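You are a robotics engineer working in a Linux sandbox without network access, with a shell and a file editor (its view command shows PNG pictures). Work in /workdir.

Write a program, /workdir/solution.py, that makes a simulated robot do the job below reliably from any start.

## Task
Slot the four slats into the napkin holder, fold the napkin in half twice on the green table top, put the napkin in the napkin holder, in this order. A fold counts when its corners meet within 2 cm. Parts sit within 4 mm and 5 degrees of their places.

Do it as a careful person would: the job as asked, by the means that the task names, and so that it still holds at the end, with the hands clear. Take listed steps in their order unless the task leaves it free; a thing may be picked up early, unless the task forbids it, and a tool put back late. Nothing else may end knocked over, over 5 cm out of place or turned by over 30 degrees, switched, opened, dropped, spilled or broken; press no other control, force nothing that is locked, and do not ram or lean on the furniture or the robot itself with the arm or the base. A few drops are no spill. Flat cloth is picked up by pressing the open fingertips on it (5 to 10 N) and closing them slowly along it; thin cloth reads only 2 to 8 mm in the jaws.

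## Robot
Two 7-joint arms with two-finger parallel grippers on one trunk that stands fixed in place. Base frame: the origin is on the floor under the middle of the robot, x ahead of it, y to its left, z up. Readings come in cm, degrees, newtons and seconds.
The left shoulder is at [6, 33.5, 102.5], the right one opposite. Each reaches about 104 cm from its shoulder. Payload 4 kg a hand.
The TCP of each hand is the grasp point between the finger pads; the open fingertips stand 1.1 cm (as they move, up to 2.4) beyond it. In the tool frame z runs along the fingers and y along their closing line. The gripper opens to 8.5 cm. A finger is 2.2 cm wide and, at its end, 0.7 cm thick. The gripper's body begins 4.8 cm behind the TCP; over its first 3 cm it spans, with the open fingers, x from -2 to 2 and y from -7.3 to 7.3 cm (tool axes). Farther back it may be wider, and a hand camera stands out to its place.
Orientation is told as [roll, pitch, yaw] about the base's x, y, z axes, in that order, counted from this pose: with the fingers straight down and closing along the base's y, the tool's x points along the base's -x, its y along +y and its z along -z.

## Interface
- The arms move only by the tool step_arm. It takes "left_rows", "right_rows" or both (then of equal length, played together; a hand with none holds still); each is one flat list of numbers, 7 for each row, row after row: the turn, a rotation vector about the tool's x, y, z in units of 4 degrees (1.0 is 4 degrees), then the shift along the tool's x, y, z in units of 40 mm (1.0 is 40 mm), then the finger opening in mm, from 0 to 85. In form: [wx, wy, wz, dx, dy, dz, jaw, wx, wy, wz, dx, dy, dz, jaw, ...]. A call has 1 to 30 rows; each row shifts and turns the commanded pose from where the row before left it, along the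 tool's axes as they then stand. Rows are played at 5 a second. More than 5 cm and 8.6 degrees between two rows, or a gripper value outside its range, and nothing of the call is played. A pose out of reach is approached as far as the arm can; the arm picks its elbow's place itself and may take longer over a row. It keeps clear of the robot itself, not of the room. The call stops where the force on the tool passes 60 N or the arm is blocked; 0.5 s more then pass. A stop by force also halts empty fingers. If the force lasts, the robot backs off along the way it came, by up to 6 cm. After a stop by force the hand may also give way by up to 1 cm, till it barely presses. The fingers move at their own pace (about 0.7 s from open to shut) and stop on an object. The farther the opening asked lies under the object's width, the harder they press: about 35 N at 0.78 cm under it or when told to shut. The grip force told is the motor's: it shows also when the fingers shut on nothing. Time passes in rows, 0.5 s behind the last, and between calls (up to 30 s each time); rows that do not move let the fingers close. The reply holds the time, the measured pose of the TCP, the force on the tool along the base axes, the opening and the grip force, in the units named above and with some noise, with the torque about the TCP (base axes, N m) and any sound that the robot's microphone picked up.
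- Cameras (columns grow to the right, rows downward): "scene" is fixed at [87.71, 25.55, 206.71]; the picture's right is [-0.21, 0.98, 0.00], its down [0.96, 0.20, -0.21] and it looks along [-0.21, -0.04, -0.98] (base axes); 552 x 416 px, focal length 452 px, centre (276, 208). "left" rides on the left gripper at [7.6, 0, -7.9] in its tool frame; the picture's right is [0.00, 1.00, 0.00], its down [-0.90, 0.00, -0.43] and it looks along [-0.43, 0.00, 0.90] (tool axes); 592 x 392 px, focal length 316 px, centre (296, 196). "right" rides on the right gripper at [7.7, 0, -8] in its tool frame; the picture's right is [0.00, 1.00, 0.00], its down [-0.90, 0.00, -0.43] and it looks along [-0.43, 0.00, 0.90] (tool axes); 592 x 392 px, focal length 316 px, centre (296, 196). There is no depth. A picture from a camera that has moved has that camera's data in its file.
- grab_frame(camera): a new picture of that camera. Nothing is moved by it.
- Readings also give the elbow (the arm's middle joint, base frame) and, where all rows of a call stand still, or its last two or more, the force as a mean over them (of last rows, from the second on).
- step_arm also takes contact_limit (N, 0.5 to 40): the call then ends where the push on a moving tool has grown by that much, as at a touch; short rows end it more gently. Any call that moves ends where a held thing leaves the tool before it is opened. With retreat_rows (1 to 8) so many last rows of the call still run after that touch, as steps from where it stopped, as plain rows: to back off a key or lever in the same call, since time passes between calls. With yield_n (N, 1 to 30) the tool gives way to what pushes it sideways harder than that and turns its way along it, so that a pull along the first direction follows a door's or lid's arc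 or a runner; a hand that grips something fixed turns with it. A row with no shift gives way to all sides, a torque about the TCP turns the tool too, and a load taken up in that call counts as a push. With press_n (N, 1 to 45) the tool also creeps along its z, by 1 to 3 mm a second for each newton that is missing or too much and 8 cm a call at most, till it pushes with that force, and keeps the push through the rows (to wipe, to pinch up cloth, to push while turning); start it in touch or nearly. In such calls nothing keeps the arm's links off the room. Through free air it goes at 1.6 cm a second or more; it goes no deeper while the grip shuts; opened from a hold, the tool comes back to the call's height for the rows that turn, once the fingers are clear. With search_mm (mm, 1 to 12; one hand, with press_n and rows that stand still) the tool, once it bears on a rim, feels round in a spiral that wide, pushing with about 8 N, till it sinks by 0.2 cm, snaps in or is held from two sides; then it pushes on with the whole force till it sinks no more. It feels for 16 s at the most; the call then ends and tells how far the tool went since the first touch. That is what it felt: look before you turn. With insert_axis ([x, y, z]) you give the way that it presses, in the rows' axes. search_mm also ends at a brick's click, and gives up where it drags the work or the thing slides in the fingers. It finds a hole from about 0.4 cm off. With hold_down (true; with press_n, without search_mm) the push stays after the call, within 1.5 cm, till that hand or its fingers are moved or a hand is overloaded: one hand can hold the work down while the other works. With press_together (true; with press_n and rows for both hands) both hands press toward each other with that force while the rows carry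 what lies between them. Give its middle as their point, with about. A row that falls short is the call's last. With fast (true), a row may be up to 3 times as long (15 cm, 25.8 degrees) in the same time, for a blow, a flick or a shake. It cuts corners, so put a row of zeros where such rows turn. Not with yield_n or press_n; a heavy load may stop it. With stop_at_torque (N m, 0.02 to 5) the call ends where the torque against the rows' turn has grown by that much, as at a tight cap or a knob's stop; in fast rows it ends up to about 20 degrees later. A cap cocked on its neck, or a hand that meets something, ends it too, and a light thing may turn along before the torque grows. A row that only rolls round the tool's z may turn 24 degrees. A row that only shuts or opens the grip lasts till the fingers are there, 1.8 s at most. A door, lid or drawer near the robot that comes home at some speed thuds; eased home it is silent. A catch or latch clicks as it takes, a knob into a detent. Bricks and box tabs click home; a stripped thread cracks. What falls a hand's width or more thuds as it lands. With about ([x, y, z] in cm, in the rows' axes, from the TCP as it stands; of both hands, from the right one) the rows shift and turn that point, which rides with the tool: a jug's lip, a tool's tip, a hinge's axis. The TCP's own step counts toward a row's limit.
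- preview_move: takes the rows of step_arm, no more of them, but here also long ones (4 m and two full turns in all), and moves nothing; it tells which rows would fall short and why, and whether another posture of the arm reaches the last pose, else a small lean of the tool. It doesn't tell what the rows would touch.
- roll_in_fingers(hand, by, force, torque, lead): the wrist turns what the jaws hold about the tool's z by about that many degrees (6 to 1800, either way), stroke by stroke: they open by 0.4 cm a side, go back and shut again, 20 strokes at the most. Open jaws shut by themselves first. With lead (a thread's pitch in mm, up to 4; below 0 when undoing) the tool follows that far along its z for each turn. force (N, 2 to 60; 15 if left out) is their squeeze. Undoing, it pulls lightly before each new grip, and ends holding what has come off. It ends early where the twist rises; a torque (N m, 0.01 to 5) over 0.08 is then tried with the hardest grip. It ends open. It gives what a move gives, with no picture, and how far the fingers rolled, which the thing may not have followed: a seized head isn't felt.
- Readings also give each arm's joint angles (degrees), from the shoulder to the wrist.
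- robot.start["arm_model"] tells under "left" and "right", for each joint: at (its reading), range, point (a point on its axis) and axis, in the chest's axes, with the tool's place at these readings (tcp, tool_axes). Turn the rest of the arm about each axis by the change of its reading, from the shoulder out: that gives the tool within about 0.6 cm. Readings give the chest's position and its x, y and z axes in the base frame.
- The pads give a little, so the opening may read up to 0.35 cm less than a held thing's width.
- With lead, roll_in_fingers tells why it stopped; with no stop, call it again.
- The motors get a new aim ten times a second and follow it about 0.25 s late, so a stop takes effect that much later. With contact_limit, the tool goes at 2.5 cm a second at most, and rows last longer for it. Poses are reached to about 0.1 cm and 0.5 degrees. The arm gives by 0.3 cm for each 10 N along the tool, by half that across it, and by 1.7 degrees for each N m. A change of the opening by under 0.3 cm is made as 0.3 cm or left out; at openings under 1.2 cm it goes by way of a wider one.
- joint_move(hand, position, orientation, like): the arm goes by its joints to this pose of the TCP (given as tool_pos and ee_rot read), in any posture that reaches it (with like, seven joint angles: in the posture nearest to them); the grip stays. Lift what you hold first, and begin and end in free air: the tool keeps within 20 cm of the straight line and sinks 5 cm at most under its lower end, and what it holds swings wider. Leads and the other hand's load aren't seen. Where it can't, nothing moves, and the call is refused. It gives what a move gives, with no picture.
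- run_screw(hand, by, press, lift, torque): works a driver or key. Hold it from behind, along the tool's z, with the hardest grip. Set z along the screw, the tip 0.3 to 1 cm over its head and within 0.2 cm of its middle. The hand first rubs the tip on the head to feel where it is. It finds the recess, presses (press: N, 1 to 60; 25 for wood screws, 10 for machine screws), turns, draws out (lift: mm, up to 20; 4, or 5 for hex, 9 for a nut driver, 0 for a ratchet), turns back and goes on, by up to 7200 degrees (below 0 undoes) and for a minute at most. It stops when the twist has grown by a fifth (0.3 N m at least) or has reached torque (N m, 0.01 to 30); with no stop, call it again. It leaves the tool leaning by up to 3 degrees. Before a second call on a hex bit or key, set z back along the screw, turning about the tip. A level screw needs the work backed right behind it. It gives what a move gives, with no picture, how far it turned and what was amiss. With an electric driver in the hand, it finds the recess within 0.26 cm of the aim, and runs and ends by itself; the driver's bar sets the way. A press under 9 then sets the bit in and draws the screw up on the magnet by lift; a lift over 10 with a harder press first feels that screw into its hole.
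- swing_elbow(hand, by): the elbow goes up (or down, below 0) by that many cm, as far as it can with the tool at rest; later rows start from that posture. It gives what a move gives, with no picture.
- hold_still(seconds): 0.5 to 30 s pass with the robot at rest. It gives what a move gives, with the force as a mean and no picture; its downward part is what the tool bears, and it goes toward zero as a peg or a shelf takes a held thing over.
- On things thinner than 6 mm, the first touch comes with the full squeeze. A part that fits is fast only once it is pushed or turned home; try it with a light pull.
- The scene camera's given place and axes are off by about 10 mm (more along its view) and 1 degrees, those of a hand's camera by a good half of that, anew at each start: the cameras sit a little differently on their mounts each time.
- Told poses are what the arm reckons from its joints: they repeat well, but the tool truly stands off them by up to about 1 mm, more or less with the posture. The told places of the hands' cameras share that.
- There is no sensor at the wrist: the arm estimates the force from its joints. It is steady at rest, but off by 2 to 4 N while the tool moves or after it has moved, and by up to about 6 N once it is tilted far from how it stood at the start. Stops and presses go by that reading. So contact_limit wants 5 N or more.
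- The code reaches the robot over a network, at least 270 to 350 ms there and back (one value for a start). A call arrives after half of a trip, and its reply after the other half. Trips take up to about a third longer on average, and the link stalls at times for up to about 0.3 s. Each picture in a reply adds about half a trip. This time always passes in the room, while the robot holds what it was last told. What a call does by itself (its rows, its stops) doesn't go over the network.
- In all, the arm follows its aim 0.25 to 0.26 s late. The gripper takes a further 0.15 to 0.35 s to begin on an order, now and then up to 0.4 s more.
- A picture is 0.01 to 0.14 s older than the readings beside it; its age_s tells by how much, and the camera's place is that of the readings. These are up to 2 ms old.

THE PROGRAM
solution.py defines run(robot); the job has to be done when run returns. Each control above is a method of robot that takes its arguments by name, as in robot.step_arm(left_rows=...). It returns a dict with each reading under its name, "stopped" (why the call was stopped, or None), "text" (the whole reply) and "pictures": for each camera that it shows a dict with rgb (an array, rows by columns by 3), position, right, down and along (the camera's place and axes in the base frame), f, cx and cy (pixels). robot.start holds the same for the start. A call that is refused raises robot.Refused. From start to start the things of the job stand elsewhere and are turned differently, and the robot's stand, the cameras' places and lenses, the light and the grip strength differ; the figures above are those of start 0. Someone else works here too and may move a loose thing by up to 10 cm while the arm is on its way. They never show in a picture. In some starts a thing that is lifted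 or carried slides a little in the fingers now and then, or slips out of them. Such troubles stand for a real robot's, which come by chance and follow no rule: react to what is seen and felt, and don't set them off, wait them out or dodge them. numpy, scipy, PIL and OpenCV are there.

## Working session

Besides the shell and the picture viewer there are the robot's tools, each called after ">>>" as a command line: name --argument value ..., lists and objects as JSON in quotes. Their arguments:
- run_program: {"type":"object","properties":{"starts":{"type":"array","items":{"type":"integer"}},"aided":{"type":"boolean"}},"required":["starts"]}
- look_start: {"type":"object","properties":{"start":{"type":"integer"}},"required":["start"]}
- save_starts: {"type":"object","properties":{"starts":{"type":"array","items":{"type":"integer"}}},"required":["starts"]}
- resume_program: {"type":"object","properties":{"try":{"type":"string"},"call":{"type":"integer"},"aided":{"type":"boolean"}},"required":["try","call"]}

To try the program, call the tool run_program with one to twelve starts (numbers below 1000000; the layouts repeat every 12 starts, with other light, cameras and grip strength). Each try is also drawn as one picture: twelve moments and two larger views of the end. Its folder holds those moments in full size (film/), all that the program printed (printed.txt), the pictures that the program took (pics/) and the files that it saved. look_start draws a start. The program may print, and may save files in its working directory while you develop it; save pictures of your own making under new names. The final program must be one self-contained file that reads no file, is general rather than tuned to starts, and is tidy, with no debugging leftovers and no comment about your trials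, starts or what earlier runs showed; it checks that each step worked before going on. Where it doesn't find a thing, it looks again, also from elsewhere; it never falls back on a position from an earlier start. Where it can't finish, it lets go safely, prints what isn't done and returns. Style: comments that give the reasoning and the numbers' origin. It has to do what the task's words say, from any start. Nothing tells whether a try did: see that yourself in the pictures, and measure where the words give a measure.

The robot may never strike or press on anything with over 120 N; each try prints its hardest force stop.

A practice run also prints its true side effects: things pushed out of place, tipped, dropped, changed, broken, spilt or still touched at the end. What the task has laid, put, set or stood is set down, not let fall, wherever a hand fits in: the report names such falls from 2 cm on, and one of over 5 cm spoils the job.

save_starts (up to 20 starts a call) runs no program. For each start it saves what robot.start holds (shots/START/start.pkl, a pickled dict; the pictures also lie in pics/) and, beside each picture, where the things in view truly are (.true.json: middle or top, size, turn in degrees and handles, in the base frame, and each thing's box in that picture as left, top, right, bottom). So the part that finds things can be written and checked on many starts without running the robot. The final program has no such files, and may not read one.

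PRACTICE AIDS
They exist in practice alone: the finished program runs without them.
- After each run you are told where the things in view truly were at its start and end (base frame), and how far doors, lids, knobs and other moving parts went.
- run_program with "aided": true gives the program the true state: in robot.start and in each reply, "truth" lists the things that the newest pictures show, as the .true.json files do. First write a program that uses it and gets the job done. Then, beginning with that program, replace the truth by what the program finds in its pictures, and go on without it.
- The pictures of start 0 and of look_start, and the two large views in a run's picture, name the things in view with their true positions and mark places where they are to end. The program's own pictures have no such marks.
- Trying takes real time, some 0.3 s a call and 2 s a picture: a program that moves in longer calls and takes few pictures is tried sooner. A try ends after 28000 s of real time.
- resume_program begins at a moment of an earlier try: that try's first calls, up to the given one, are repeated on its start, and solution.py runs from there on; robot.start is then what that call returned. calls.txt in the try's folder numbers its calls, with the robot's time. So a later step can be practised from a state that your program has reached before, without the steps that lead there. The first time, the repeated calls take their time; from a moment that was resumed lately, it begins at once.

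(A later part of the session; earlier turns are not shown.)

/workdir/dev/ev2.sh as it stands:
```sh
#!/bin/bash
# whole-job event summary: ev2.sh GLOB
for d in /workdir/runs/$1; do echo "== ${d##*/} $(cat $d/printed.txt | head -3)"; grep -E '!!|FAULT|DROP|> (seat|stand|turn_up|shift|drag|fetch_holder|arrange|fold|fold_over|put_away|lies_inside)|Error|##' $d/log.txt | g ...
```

>>> run_program --starts '[18,160,164,218,227,246,201,171,124,123,184,111]' --aided true

```text
start 18: the program ran to its end; ended at 718 s after 300 calls; force stops 0; side effects: none; picture: runs/051_start18/film.png
truly, at the start (base frame, cm): napkin holder middle [70.8, -8.5, 76.1], turned 118.0 degrees; side slat middle [59.0, 52.8, 76.6], turned -70.0 degrees; side slat middle [62.2, 54.0, 76.6], turned -70.0 degrees; side slat middle [65.4, 55.1, 76.6], turned -70.0 degrees; side slat middle [68.6, 56.3, 76.6], turned -70.0 degrees; napkin middle [70.3, 24.9, 74.0], its own corners [[53.8, 41.9, 74.1], [53.6, 9.5, 74.1], [85.9, 8.6, 74.1], [86.2, 41.0, 74.1]], 100% lying open; green table top top [79.8, 25.0, 74.0], turned -90.0 degrees; napkin holder top [70.8, -8.5, 75.0], turned 118.0 degrees; slotted block middle [63.8, 54.5, 74.9], turned -70.0 degrees
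truly, at the end (base frame, cm): napkin holder middle [70.7, -8.5, 76.1], turned 118.0 degrees; side slat middle [79.9, -3.6, 77.0], turned 118.0 degrees; side slat middle [65.7, 0.6, 77.0], turned -152.0 degrees; side slat middle [61.6, -13.5, 77.0], turned 118.0 degrees; side slat middle [75.8, -17.6, 77.0], turned -152.0 degrees; napkin middle [70.5, -8.6, 75.4], its own corners [[67.2, -18.9, 75.1], [67.2, -18.8, 75.3], [67.5, -19.1, 75.3], [67.0, -18.3, 75.1]], 27% lying open; green table top top [79.8, 25.0, 74.0], turned -90.0 degrees; napkin holder top [70.7, -8.5, 75.0], turned 118.0 degrees; blue cased muffin middle [48.3, -61.5, 77.1], turned -129.0 degrees; green cased muffin middle [64.3, -61.5, 77.1], turned -160.0 degrees; slotted block middle [63.8, 54.6, 74.9], turned -70.0 degrees; muffin board middle [60.3, -69.5, 74.4], turned -90.0 degrees; red cased muffin middle [64.3, -69.5, 77.1], turned 90.0 degrees; blue cased muffin middle [72.3, -61.5, 77.1], turned -176.0 degrees; green cased muffin middle [72.3, -69.5, 77.1], turned -35.0 degrees

start 160: the program ran to its end; ended at 271 s after 118 calls; force stops 0; side effects: none; picture: runs/051_start160/film.png
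truly, at the start (base frame, cm): napkin holder middle [71.3, -12.9, 76.1], turned -146.0 degrees; side slat middle [58.3, 53.5, 76.6], turned -100.0 degrees; side slat middle [61.7, 52.9, 76.6], turned -100.0 degrees; side slat middle [65.0, 52.3, 76.6], turned -100.0 degrees; side slat middle [68.3, 51.7, 76.6], turned -100.0 degrees; napkin middle [74.4, 24.8, 74.0], its own corners [[56.8, 40.5, 74.1], [58.9, 8.2, 74.1], [91.1, 9.6, 74.1], [89.1, 41.9, 74.1]], 100% lying open; green table top top [79.8, 25.0, 74.0], turned -90.0 degrees; napkin holder top [71.3, -12.9, 75.0], turned -146.0 degrees; slotted block middle [63.3, 52.6, 74.9], turned -100.0 degrees
truly, at the end (base frame, cm): napkin holder middle [71.3, -12.9, 76.1], turned -146.0 degrees; side slat middle [58.3, 53.5, 76.6], turned -100.0 degrees; side slat middle [61.7, 52.9, 76.6], turned -100.0 degrees; side slat middle [65.0, 52.3, 76.6], turned -100.0 degrees; side slat middle [68.3, 51.7, 76.6], turned -100.0 degrees; napkin middle [74.4, 24.8, 74.0], its own corners [[56.8, 40.5, 74.1], [58.9, 8.2, 74.1], [91.1, 9.6, 74.1], [89.1, 41.9, 74.1]], 100% lying open; green table top top [79.8, 25.0, 74.0], turned -90.0 degrees; napkin holder top [71.3, -12.9, 75.0], turned -146.0 degrees; blue cased muffin middle [48.3, -61.5, 77.1], turned -129.0 degrees; slotted block middle [63.3, 52.6, 74.9], turned -100.0 degrees; muffin board middle [60.3, -69.5, 74.4], turned -90.0 degrees
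Not done (the pictures of the holder do not agree): 4 of the 4 slats, 2 of the 2 folds, and putting the napkin in the holder.

start 164: the program ran to its end; ended at 646 s after 285 calls; force stops 0; side effects: none; picture: runs/051_start164/film.png
truly, at the start (base frame, cm): napkin holder middle [66.6, -6.0, 76.1], turned -89.0 degrees; side slat middle [64.2, 56.7, 76.6], turned -113.0 degrees; side slat middle [67.4, 55.3, 76.6], turned -113.0 degrees; side slat middle [70.5, 54.0, 76.6], turned -113.0 degrees; side slat middle [73.6, 52.7, 76.6], turned -113.0 degrees; napkin middle [74.4, 24.8, 74.0], its own corners [[57.2, 40.8, 74.1], [58.5, 8.6, 74.1], [90.8, 9.3, 74.1], [89.4, 41.5, 74.1]], 100% lying open; green table top top [79.8, 25.0, 74.0], turned -90.0 degrees; napkin holder top [66.6, -6.0, 75.0], turned -89.0 degrees; slotted block middle [68.9, 54.7, 74.9], turned -113.0 degrees
truly, at the end (base frame, cm): napkin holder middle [66.6, -6.0, 76.1], turned -89.0 degrees; side slat middle [66.4, 4.4, 77.0], turned -179.0 degrees; side slat middle [56.2, -6.3, 77.0], turned 91.0 degrees; side slat middle [66.8, -16.4, 77.0], turned -179.0 degrees; side slat middle [77.0, -5.8, 77.0], turned 91.0 degrees; napkin middle [64.8, -6.4, 75.4], its own corners [[56.8, -12.9, 76.3], [57.8, -14.1, 75.3], [57.5, -14.2, 75.4], [57.1, -13.4, 75.1]], 27% lying open; green table top top [79.8, 25.0, 74.0], turned -90.0 degrees; napkin holder top [66.6, -6.0, 75.0], turned -89.0 degrees; blue cased muffin middle [48.3, -61.5, 77.1], turned -129.0 degrees; red cased muffin middle [48.3, -69.5, 77.1], turned 106.0 degrees; green cased muffin middle [56.3, -61.5, 77.1], turned 12.0 degrees; blue cased muffin middle [56.3, -69.5, 77.1],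 turned -113.0 degrees; green cased muffin middle [64.3, -61.5, 77.1], turned -160.0 degrees; muffin board middle [60.3, -69.5, 74.4], turned -90.0 degrees; red cased muffin middle [64.3, -69.5, 77.1], turned 90.0 degrees; slotted block middle [68.9, 54.7, 74.9], turned -113.0 degrees

start 218: the program ran to its end; ended at 730 s after 300 calls; force stops 0; side effects: none; picture: runs/051_start218/film.png
truly, at the start (base frame, cm): napkin holder middle [67.8, -7.4, 76.1], turned 89.0 degrees; side slat middle [63.6, 58.1, 76.6], turned -122.0 degrees; side slat middle [66.5, 56.3, 76.6], turned -122.0 degrees; side slat middle [69.4, 54.5, 76.6], turned -122.0 degrees; side slat middle [72.3, 52.7, 76.6], turned -122.0 degrees; napkin middle [76.3, 25.7, 74.0], its own corners [[60.6, 43.4, 74.1], [58.9, 11.1, 74.1], [91.1, 8.8, 74.1], [92.9, 41.1, 74.1]], 100% lying open; green table top top [79.8, 25.0, 74.0], turned -90.0 degrees; napkin holder top [67.8, -7.4, 75.0], turned 89.0 degrees; slotted block middle [68.0, 55.4, 74.9], turned -122.0 degrees
truly, at the end (base frame, cm): napkin holder middle [67.7, -7.3, 76.1], turned 88.0 degrees; side slat middle [68.1, 3.1, 77.0], turned 178.0 degrees; side slat middle [57.4, -7.1, 77.0], turned 88.0 degrees; side slat middle [78.2, -7.6, 77.0], turned -92.0 degrees; side slat middle [67.4, -17.7, 77.0], turned 178.0 degrees; napkin middle [67.6, -7.5, 75.4], its own corners [[59.6, -15.1, 75.1], [59.9, -14.5, 75.3], [60.0, -15.2, 75.3], [59.6, -14.4, 75.1]], 27% lying open; green table top top [79.8, 25.0, 74.0], turned -90.0 degrees; napkin holder top [67.7, -7.3, 75.0], turned 88.0 degrees; blue cased muffin middle [48.3, -61.5, 77.1], turned -129.0 degrees; red cased muffin middle [48.3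, -69.5, 77.1], turned 106.0 degrees; green cased muffin middle [56.3, -61.5, 77.1], turned 12.0 degrees; blue cased muffin middle [56.3, -69.5, 77.1], turned -113.0 degrees; green cased muffin middle [64.3, -61.5, 77.1], turned -160.0 degrees; muffin board middle [60.3, -69.5, 74.4], turned -90.0 degrees; red cased muffin middle [64.3, -69.5, 77.1], turned 90.0 degrees; slotted block middle [67.8, 55.5, 74.9], turned -122.0 degrees

start 227: the program ran to its end; ended at 700 s after 293 calls; force stops 0; side effects: none; picture: runs/051_start227/film.png
truly, at the start (base frame, cm): napkin holder middle [69.6, -6.3, 76.1], turned -95.0 degrees; side slat middle [59.1, 57.8, 76.6], turned -88.0 degrees; side slat middle [62.4, 58.0, 76.6], turned -88.0 degrees; side slat middle [65.8, 58.1, 76.6], turned -88.0 degrees; side slat middle [69.2, 58.2, 76.6], turned -88.0 degrees; napkin middle [70.3, 25.0, 74.0], its own corners [[53.8, 41.9, 74.1], [53.6, 9.5, 74.1], [85.9, 8.7, 74.1], [86.1, 41.0, 74.1]], 100% lying open; green table top top [79.8, 25.0, 74.0], turned -90.0 degrees; napkin holder top [69.6, -6.3, 75.0], turned -95.0 degrees; slotted block middle [64.1, 58.0, 74.9], turned -88.0 degrees
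truly, at the end (base frame, cm): napkin holder middle [69.5, -6.2, 76.1], turned -95.0 degrees; side slat middle [59.1, -5.3, 77.0], turned 85.0 degrees; side slat middle [68.6, -16.6, 77.0], turned 175.0 degrees; side slat middle [70.5, 4.1, 77.0], turned 175.0 degrees; side slat middle [79.8, -7.2, 77.0], turned -95.0 degrees; napkin middle [69.2, -6.4, 75.4], its own corners [[60.5, -12.3, 75.2], [60.7, -12.8, 75.2], [60.6, -13.2, 75.3], [60.7, -12.3, 75.1]], 27% lying open; green table top top [79.8, 25.0, 74.0], turned -90.0 degrees; napkin holder top [69.5, -6.2, 75.0], turned -95.0 degrees; blue cased muffin middle [48.3, -61.5, 77.1], turned -129.0 degrees; red cased muffin middle [48.3, -69.5, 77.1], turned 106.0 degrees; green cased muffin middle [56.3, -61.5, 77.1], turned 12.0 degrees; blue cased muffin middle [56.3, -69.5, 77.1], turned -113.0 degrees; green cased muffin middle [64.3, -61.5, 77.1], turned -160.0 degrees; slotted block middle [64.1, 58.0, 74.9], turned -88.0 degrees; muffin board middle [60.3, -69.5, 74.4], turned -90.0 degrees; red cased muffin middle [64.3, -69.5, 77.1], turned 90.0 degrees

start 246: the program ran to its end; ended at 704 s after 295 calls; force stops 0; side effects: none; picture: runs/051_start246/film.png
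truly, at the start (base frame, cm): napkin holder middle [70.8, -8.5, 76.1], turned 118.0 degrees; side slat middle [59.0, 52.9, 76.6], turned -70.0 degrees; side slat middle [62.2, 54.0, 76.6], turned -70.0 degrees; side slat middle [65.4, 55.1, 76.6], turned -70.0 degrees; side slat middle [68.6, 56.3, 76.6], turned -70.0 degrees; napkin middle [70.3, 25.0, 74.0], its own corners [[53.8, 41.9, 74.1], [53.6, 9.5, 74.1], [85.9, 8.7, 74.1], [86.1, 41.0, 74.1]], 100% lying open; green table top top [79.8, 25.0, 74.0], turned -90.0 degrees; napkin holder top [70.8, -8.5, 75.0], turned 118.0 degrees; slotted block middle [63.8, 54.6, 74.9], turned -70.0 degrees
truly, at the end (base frame, cm): napkin holder middle [70.6, -8.4, 76.1], turned 119.0 degrees; side slat middle [79.8, -3.5, 77.0], turned 118.0 degrees; side slat middle [65.7, 0.7, 77.0], turned -152.0 degrees; side slat middle [61.5, -13.4, 77.0], turned 119.0 degrees; side slat middle [75.7, -17.6, 77.0], turned -151.0 degrees; napkin middle [70.5, -9.2, 75.4], its own corners [[67.7, -19.8, 75.1], [67.0, -18.9, 75.3], [67.4, -19.3, 75.3], [67.3, -19.6, 75.1]], 27% lying open; green table top top [79.8, 25.0, 74.0], turned -90.0 degrees; napkin holder top [70.6, -8.4, 75.0], turned 119.0 degrees; blue cased muffin middle [48.3, -61.5, 77.1], turned -129.0 degrees; green cased muffin middle [56.3, -61.5, 77.1], turned 12.0 degrees; blue cased muffin middle [56.3, -69.5, 77.1], turned -113.0 degrees; green cased muffin middle [64.3, -61.5, 77.1], turned -160.0 degrees; slotted block middle [63.7, 54.5, 74.9], turned -70.0 degrees; muffin board middle [60.3, -69.5, 74.4], turned -90.0 degrees; red cased muffin middle [64.3, -69.5, 77.1], turned 90.0 degrees; blue cased muffin middle [64.3, -77.5, 77.1], turned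 59.0 degrees

start 201: the program ran to its end; ended at 699 s after 299 calls; force stops 0; side effects: none; picture: runs/051_start201/film.png
truly, at the start (base frame, cm): napkin holder middle [72.5, -11.8, 76.1], turned -162.0 degrees; side slat middle [57.9, 57.2, 76.6], turned -74.0 degrees; side slat middle [61.1, 58.1, 76.6], turned -74.0 degrees; side slat middle [64.4, 59.1, 76.6], turned -74.0 degrees; side slat middle [67.7, 60.0, 76.6], turned -74.0 degrees; napkin middle [70.3, 24.9, 74.0], its own corners [[53.8, 41.9, 74.1], [53.6, 9.5, 74.1], [85.9, 8.6, 74.1], [86.2, 41.0, 74.1]], 100% lying open; green table top top [79.8, 25.0, 74.0], turned -90.0 degrees; napkin holder top [72.5, -11.8, 75.0], turned -162.0 degrees; slotted block middle [62.8, 58.6, 74.9], turned -74.0 degrees
truly, at the end (base frame, cm): napkin holder middle [72.3, -11.6, 76.1], turned -162.0 degrees; side slat middle [69.2, -1.8, 77.0], turned -162.0 degrees; side slat middle [62.4, -15.0, 77.0], turned 108.0 degrees; side slat middle [82.3, -8.4, 77.0], turned 108.0 degrees; side slat middle [75.6, -21.6, 77.0], turned -162.0 degrees; napkin middle [71.7, -11.4, 75.4], its own corners [[66.4, -20.9, 75.2], [67.1, -20.8, 75.3], [67.2, -21.2, 75.4], [66.6, -20.7, 75.1]], 27% lying open; green table top top [79.8, 25.0, 74.0], turned -90.0 degrees; napkin holder top [72.3, -11.6, 75.0], turned -162.0 degrees; blue cased muffin middle [48.3, -61.5, 77.1], turned -129.0 degrees; red cased muffin middle [48.3, -69.5, 77.1], turned 106.0 degrees; green cased muffin middle [56.3, -61.5, 77.1], turned 12.0 degrees; blue cased muffin middle [56.3, -69.5, 77.1], turned -113.0 degrees; slotted block middle [62.6, 58.6, 74.9], turned -74.0 degrees; green cased muffin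 middle [64.3, -61.5, 77.1], turned -160.0 degrees; muffin board middle [60.3, -69.5, 74.4], turned -90.0 degrees; red cased muffin middle [64.3, -69.5, 77.1], turned 90.0 degrees

start 171: the program ran to its end; ended at 784 s after 329 calls; force stops 0; side effects: none; picture: runs/051_start171/film.png
truly, at the start (base frame, cm): napkin holder middle [73.1, -8.3, 76.1], turned 152.0 degrees; side slat middle [64.3, 61.3, 76.6], turned -123.0 degrees; side slat middle [67.2, 59.4, 76.6], turned -123.0 degrees; side slat middle [70.0, 57.6, 76.6], turned -123.0 degrees; side slat middle [72.9, 55.8, 76.6], turned -123.0 degrees; napkin middle [70.3, 24.9, 74.0], its own corners [[53.8, 41.9, 74.1], [53.6, 9.5, 74.1], [85.9, 8.6, 74.1], [86.2, 41.0, 74.1]], 100% lying open; green table top top [79.8, 25.0, 74.0], turned -90.0 degrees; napkin holder top [73.1, -8.3, 75.0], turned 152.0 degrees
truly, at the end (base frame, cm): napkin holder middle [73.1, -8.1, 76.1], turned 152.0 degrees; side slat middle [64.0, -3.2, 77.0], turned 62.0 degrees; side slat middle [68.2, -17.2, 77.0], turned 152.0 degrees; side slat middle [78.0, 1.1, 77.0], turned 152.0 degrees; side slat middle [82.3, -13.0, 77.0], turned -118.0 degrees; napkin middle [72.6, -8.1, 75.4], its own corners [[62.1, -10.8, 75.1], [62.6, -11.0, 75.3], [62.4, -11.2, 75.4], [62.4, -10.9, 75.1]], 27% lying open; green table top top [79.8, 25.0, 74.0], turned -90.0 degrees; napkin holder top [73.1, -8.1, 75.0], turned 152.0 degrees; blue cased muffin middle [48.3, -61.5, 77.1], turned -129.0 degrees; red cased muffin middle [48.3, -69.5, 77.1], turned 106.0 degrees; green cased muffin middle [56.3, -61.5, 77.1], turned 12.0 degrees; blue cased muffin middle [56.3, -69.5, 77.1], turned -113.0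 degrees; green cased muffin middle [64.3, -61.5, 77.1], turned -160.0 degrees; muffin board middle [60.3, -69.5, 74.4], turned -90.0 degrees; red cased muffin middle [64.3, -69.5, 77.1], turned 90.0 degrees; slotted block middle [68.5, 58.6, 74.9], turned -123.0 degrees

start 124: the program ran to its end; ended at 722 s after 299 calls; force stops 0; side effects: none; picture: runs/051_start124/film.png
truly, at the start (base frame, cm): napkin holder middle [71.3, -12.9, 76.1], turned -146.0 degrees; side slat middle [58.3, 53.5, 76.6], turned -100.0 degrees; side slat middle [61.7, 52.9, 76.6], turned -100.0 degrees; side slat middle [65.0, 52.3, 76.6], turned -100.0 degrees; side slat middle [68.3, 51.7, 76.6], turned -100.0 degrees; napkin middle [74.4, 24.8, 74.0], its own corners [[56.8, 40.5, 74.1], [58.9, 8.2, 74.1], [91.1, 9.6, 74.1], [89.1, 41.9, 74.1]], 100% lying open; green table top top [79.8, 25.0, 74.0], turned -90.0 degrees; napkin holder top [71.3, -12.9, 75.0], turned -146.0 degrees; slotted block middle [63.3, 52.6, 74.9], turned -100.0 degrees
truly, at the end (base frame, cm): napkin holder middle [71.1, -13.0, 76.1], turned -145.0 degrees; side slat middle [79.7, -7.1, 77.0], turned -55.0 degrees; side slat middle [65.2, -4.5, 77.0], turned 35.0 degrees; side slat middle [62.6, -19.0, 77.0], turned -55.0 degrees; side slat middle [77.1, -21.5, 77.0], turned -145.0 degrees; napkin middle [70.9, -13.5, 75.5], its own corners [[68.7, -24.2, 75.2], [68.9, -23.8, 75.3], [69.1, -24.2, 75.4], [68.6, -23.7, 75.1]], 27% lying open; green table top top [79.8, 25.0, 74.0], turned -90.0 degrees; napkin holder top [71.1, -13.0, 75.0], turned -145.0 degrees; blue cased muffin middle [48.3, -61.5, 77.1], turned -129.0 degrees; red cased muffin middle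 [48.3, -69.5, 77.1], turned 106.0 degrees; green cased muffin middle [56.3, -61.5, 77.1], turned 12.0 degrees; blue cased muffin middle [56.3, -69.5, 77.1], turned -113.0 degrees; green cased muffin middle [64.3, -61.5, 77.1], turned -160.0 degrees; slotted block middle [63.3, 52.6, 74.9], turned -100.0 degrees; muffin board middle [60.3, -69.5, 74.4], turned -90.0 degrees; red cased muffin middle [64.3, -69.5, 77.1], turned 90.0 degrees

start 123: the program ran to its end; ended at 776 s after 325 calls; force stops 0; side effects: none; picture: runs/051_start123/film.png
truly, at the start (base frame, cm): napkin holder middle [73.1, -8.3, 76.1], turned 152.0 degrees; side slat middle [64.3, 61.3, 76.6], turned -123.0 degrees; side slat middle [67.2, 59.4, 76.6], turned -123.0 degrees; side slat middle [70.0, 57.6, 76.6], turned -123.0 degrees; side slat middle [72.9, 55.8, 76.6], turned -123.0 degrees; napkin middle [70.3, 24.9, 74.0], its own corners [[53.8, 41.9, 74.1], [53.6, 9.5, 74.1], [85.9, 8.6, 74.1], [86.2, 41.0, 74.1]], 100% lying open; green table top top [79.8, 25.0, 74.0], turned -90.0 degrees; napkin holder top [73.1, -8.3, 75.0], turned 152.0 degrees; slotted block middle [68.6, 58.5, 74.9], turned -123.0 degrees
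truly, at the end (base frame, cm):

start 184: the program ran to its end; ended at 715 s after 298 calls; force stops 0; side effects: none; picture: runs/051_start184/film.png
truly, at the start (base frame, cm): napkin holder middle [71.3, -12.9, 76.1], turned -146.0 degrees; side slat middle [58.3, 53.5, 76.6], turned -100.0 degrees; side slat middle [61.7, 52.9, 76.6], turned -100.0 degrees; side slat middle [65.0, 52.3, 76.6], turned -100.0 degrees; side slat middle [68.3, 51.7, 76.6], turned -100.0 degrees; napkin middle [74.4, 24.8, 74.0], its own corners [[56.8, 40.5, 74.1], [58.9, 8.2, 74.1], [91.1, 9.6, 74.1], [89.1, 41.9, 74.1]], 100% lying open; green table top top [79.8, 25.0, 74.0], turned -90.0 degrees; napkin holder top [71.3, -12.9, 75.0], turned -146.0 degrees; slotted block middle [63.3, 52.6, 74.9], turned -100.0 degrees
truly, at the end (base frame, cm): napkin holder middle [71.0, -13.0, 76.1], turned -146.0 degrees; side slat middle [79.7, -7.1, 77.0], turned -56.0 degrees; side slat middle [65.1, -4.4, 77.0], turned 34.0 degrees; side slat middle [62.4, -18.9, 77.0], turned -56.0 degrees; side slat middle [76.9, -21.5, 77.0], turned -146.0 degrees; napkin middle [70.7, -13.6, 75.4], its own corners [[68.5, -24.2, 75.2], [68.2, -23.6, 75.3], [68.6, -24.2, 75.4], [68.5, -24.1, 75.1]], 27% lying open; green table top top [79.8, 25.0, 74.0], turned -90.0 degrees; napkin holder top [71.0, -13.0, 75.0], turned -146.0 degrees; blue cased muffin middle [48.3, -61.5, 77.1], turned -129.0 degrees; green cased muffin middle [56.3, -61.5, 77.1], turned 12.0 degrees; green cased muffin middle [64.3, -61.5, 77.1], turned -160.0 degrees; slotted block middle [63.2, 52.6, 74.9], turned -100.0 degrees; muffin board middle [60.3, -69.5, 74.4], turned -90.0 degrees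; red cased muffin middle [64.3, -69.5, 77.1], turned 90.0 degrees; blue cased muffin middle [64.3, -77.5, 77.1], turned 59.0 degrees; blue cased muffin middle [72.3, -61.5, 77.1], turned -176.0 degrees

start 111: the program ran to its end; ended at 677 s after 293 calls; force stops 0; side effects: none; picture: runs/051_start111/film.png
truly, at the start (base frame, cm): napkin holder middle [73.1, -8.2, 76.1], turned 153.0 degrees; side slat middle [64.3, 61.3, 76.6], turned -123.0 degrees; side slat middle [67.1, 59.5, 76.6], turned -123.0 degrees; side slat middle [70.0, 57.6, 76.6], turned -123.0 degrees; side slat middle [72.9, 55.8, 76.6], turned -123.0 degrees; napkin middle [70.3, 25.0, 74.0], its own corners [[53.8, 41.9, 74.1], [53.6, 9.5, 74.1], [85.9, 8.7, 74.1], [86.1, 41.0, 74.1]], 100% lying open; green table top top [79.8, 25.0, 74.0], turned -90.0 degrees; napkin holder top [73.1, -8.2, 75.0], turned 153.0 degrees; slotted block middle [68.6, 58.6, 74.9], turned -123.0 degrees
truly, at the end (base frame, cm): napkin holder middle [73.0, -8.4, 76.1], turned 152.0 degrees; side slat middle [63.9, -3.5, 77.0], turned 62.0 degrees; side slat middle [68.1, -17.6, 77.0], turned 152.0 degrees; side slat middle [78.0, 0.8, 77.0], turned 152.0 degrees; side slat middle [82.2, -13.4, 77.0], turned -118.0 degrees; napkin middle [72.2, -8.3, 75.4], its own corners [[61.7, -10.9, 75.1], [61.9, -10.9, 75.3], [61.8, -11.1, 75.3], [62.1, -10.5, 75.1]], 27% lying open; green table top top [79.8, 25.0, 74.0], turned -90.0 degrees; napkin holder top [73.0, -8.4, 75.0], turned 152.0 degrees; blue cased muffin middle [48.3, -61.5, 77.1], turned -129.0 degrees; green cased muffin middle [56.3, -61.5, 77.1], turned 12.0 degrees; green cased muffin middle [64.3, -61.5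, 77.1], turned -160.0 degrees; muffin board middle [60.3, -69.5, 74.4], turned -90.0 degrees; slotted block middle [68.6, 58.6, 74.9], turned -123.0 degrees; blue cased muffin middle [72.3, -61.5, 77.1], turned -176.0 degrees
```

```bash
cd /workdir; ls runs | tail -20; cat dev/build.sh; wc -l src/*.py; dev/ev2.sh '051_*' | head -150
```

```text
042_start16
042_start17
042_start18
042_start19
042_start20
042_start21
042_start22
042_start23
051_start111
051_start123
051_start124
051_start160
051_start164
051_start171
051_start18
051_start184
051_start201
051_start218
051_start227
051_start246
#!/bin/bash
# build.sh [dev extra files...] : no args = final
cd /workdir; cat src/[a-y]_*.py > solution.py
for f in "$@"; do cat dev/$f.py >> solution.py; done
python -c "
import sys; sys.path.insert(0,'dev'); import mock; mock.names('solution.py'); compile(open('solution.py').read(),'s','exec')"; wc -l solution.py
  204 src/a_head.py
  482 src/b_vision.py
  177 src/c_bench.py
  492 src/d_slats.py
  382 src/e_napkin.py
   19 src/y_run.py
 1756 total
== 051_start111 
52 seat;82 seat;111 seat;141 stand;170 seat;187 fold;215 arrange;226 fold_over;252 arrange;263 put_away;288 lies_inside;

== 051_start123 
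52 seat;53 [r23 the held thing left th];55 !slat slipped out @carry;72 turn_up;90 seat;120 seat;149 seat;150 [r11 the held thing left th];151 !slat slipped out @carry;174 seat;202 seat;219 fold;247 arrange;258 fold_over;284 arrange;295 put_away;320 lies_inside;

== 051_start124 
54 seat;84 seat;115 seat;145 stand;176 seat;193 fold;221 arrange;232 fold_over;258 arrange;269 put_away;294 lies_inside;

== 051_start160 Not done (the pictures of the holder do not agree): 4 of the 4 slats, 2 of the 2 folds, and putting the napkin in the holder.
118 !! GiveUp the pictures of the holder do not agree [run:1745, _cal4:1883, _cal2:1871, calibrate:827];

== 051_start164 
52 seat;81 seat;111 seat;140 seat;161 fold;198 arrange;209 fold_over;244 arrange;255 put_away;280 lies_inside;

== 051_start171 
52 seat;82 seat;111 seat;141 stand;169 seat;172 !slat has slid in the fingers @handle;173 stand;203 seat;223 fold;251 arrange;262 fold_over;288 arrange;299 put_away;324 lies_inside;

== 051_start18 
52 seat;82 seat;111 seat;142 stand;172 seat;189 fold;222 arrange;233 fold_over;259 arrange;270 put_away;295 lies_inside;

== 051_start184 
54 seat;84 seat;115 seat;145 stand;176 seat;193 fold;221 arrange;231 fold_over;257 arrange;268 put_away;293 lies_inside;

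== 051_start201 
53 seat;82 seat;112 seat;143 stand;173 seat;193 fold;221 arrange;232 fold_over;258 arrange;269 put_away;294 lies_inside;

== 051_start218 
52 seat;81 seat;111 seat;112 [r17 the held thing left th];113 !slat slipped out @carry;129 turn_up;147 seat;177 seat;194 fold;222 arrange;233 fold_over;259 arrange;270 put_away;295 lies_inside;

== 051_start227 
52 seat;82 seat;111 seat;141 stand;170 seat;187 fold;215 arrange;226 fold_over;252 arrange;263 put_away;288 lies_inside;

== 051_start246 
52 seat;82 seat;111 seat;142 stand;172 seat;189 fold;217 arrange;228 fold_over;254 arrange;265 put_away;290 lies_inside;
```

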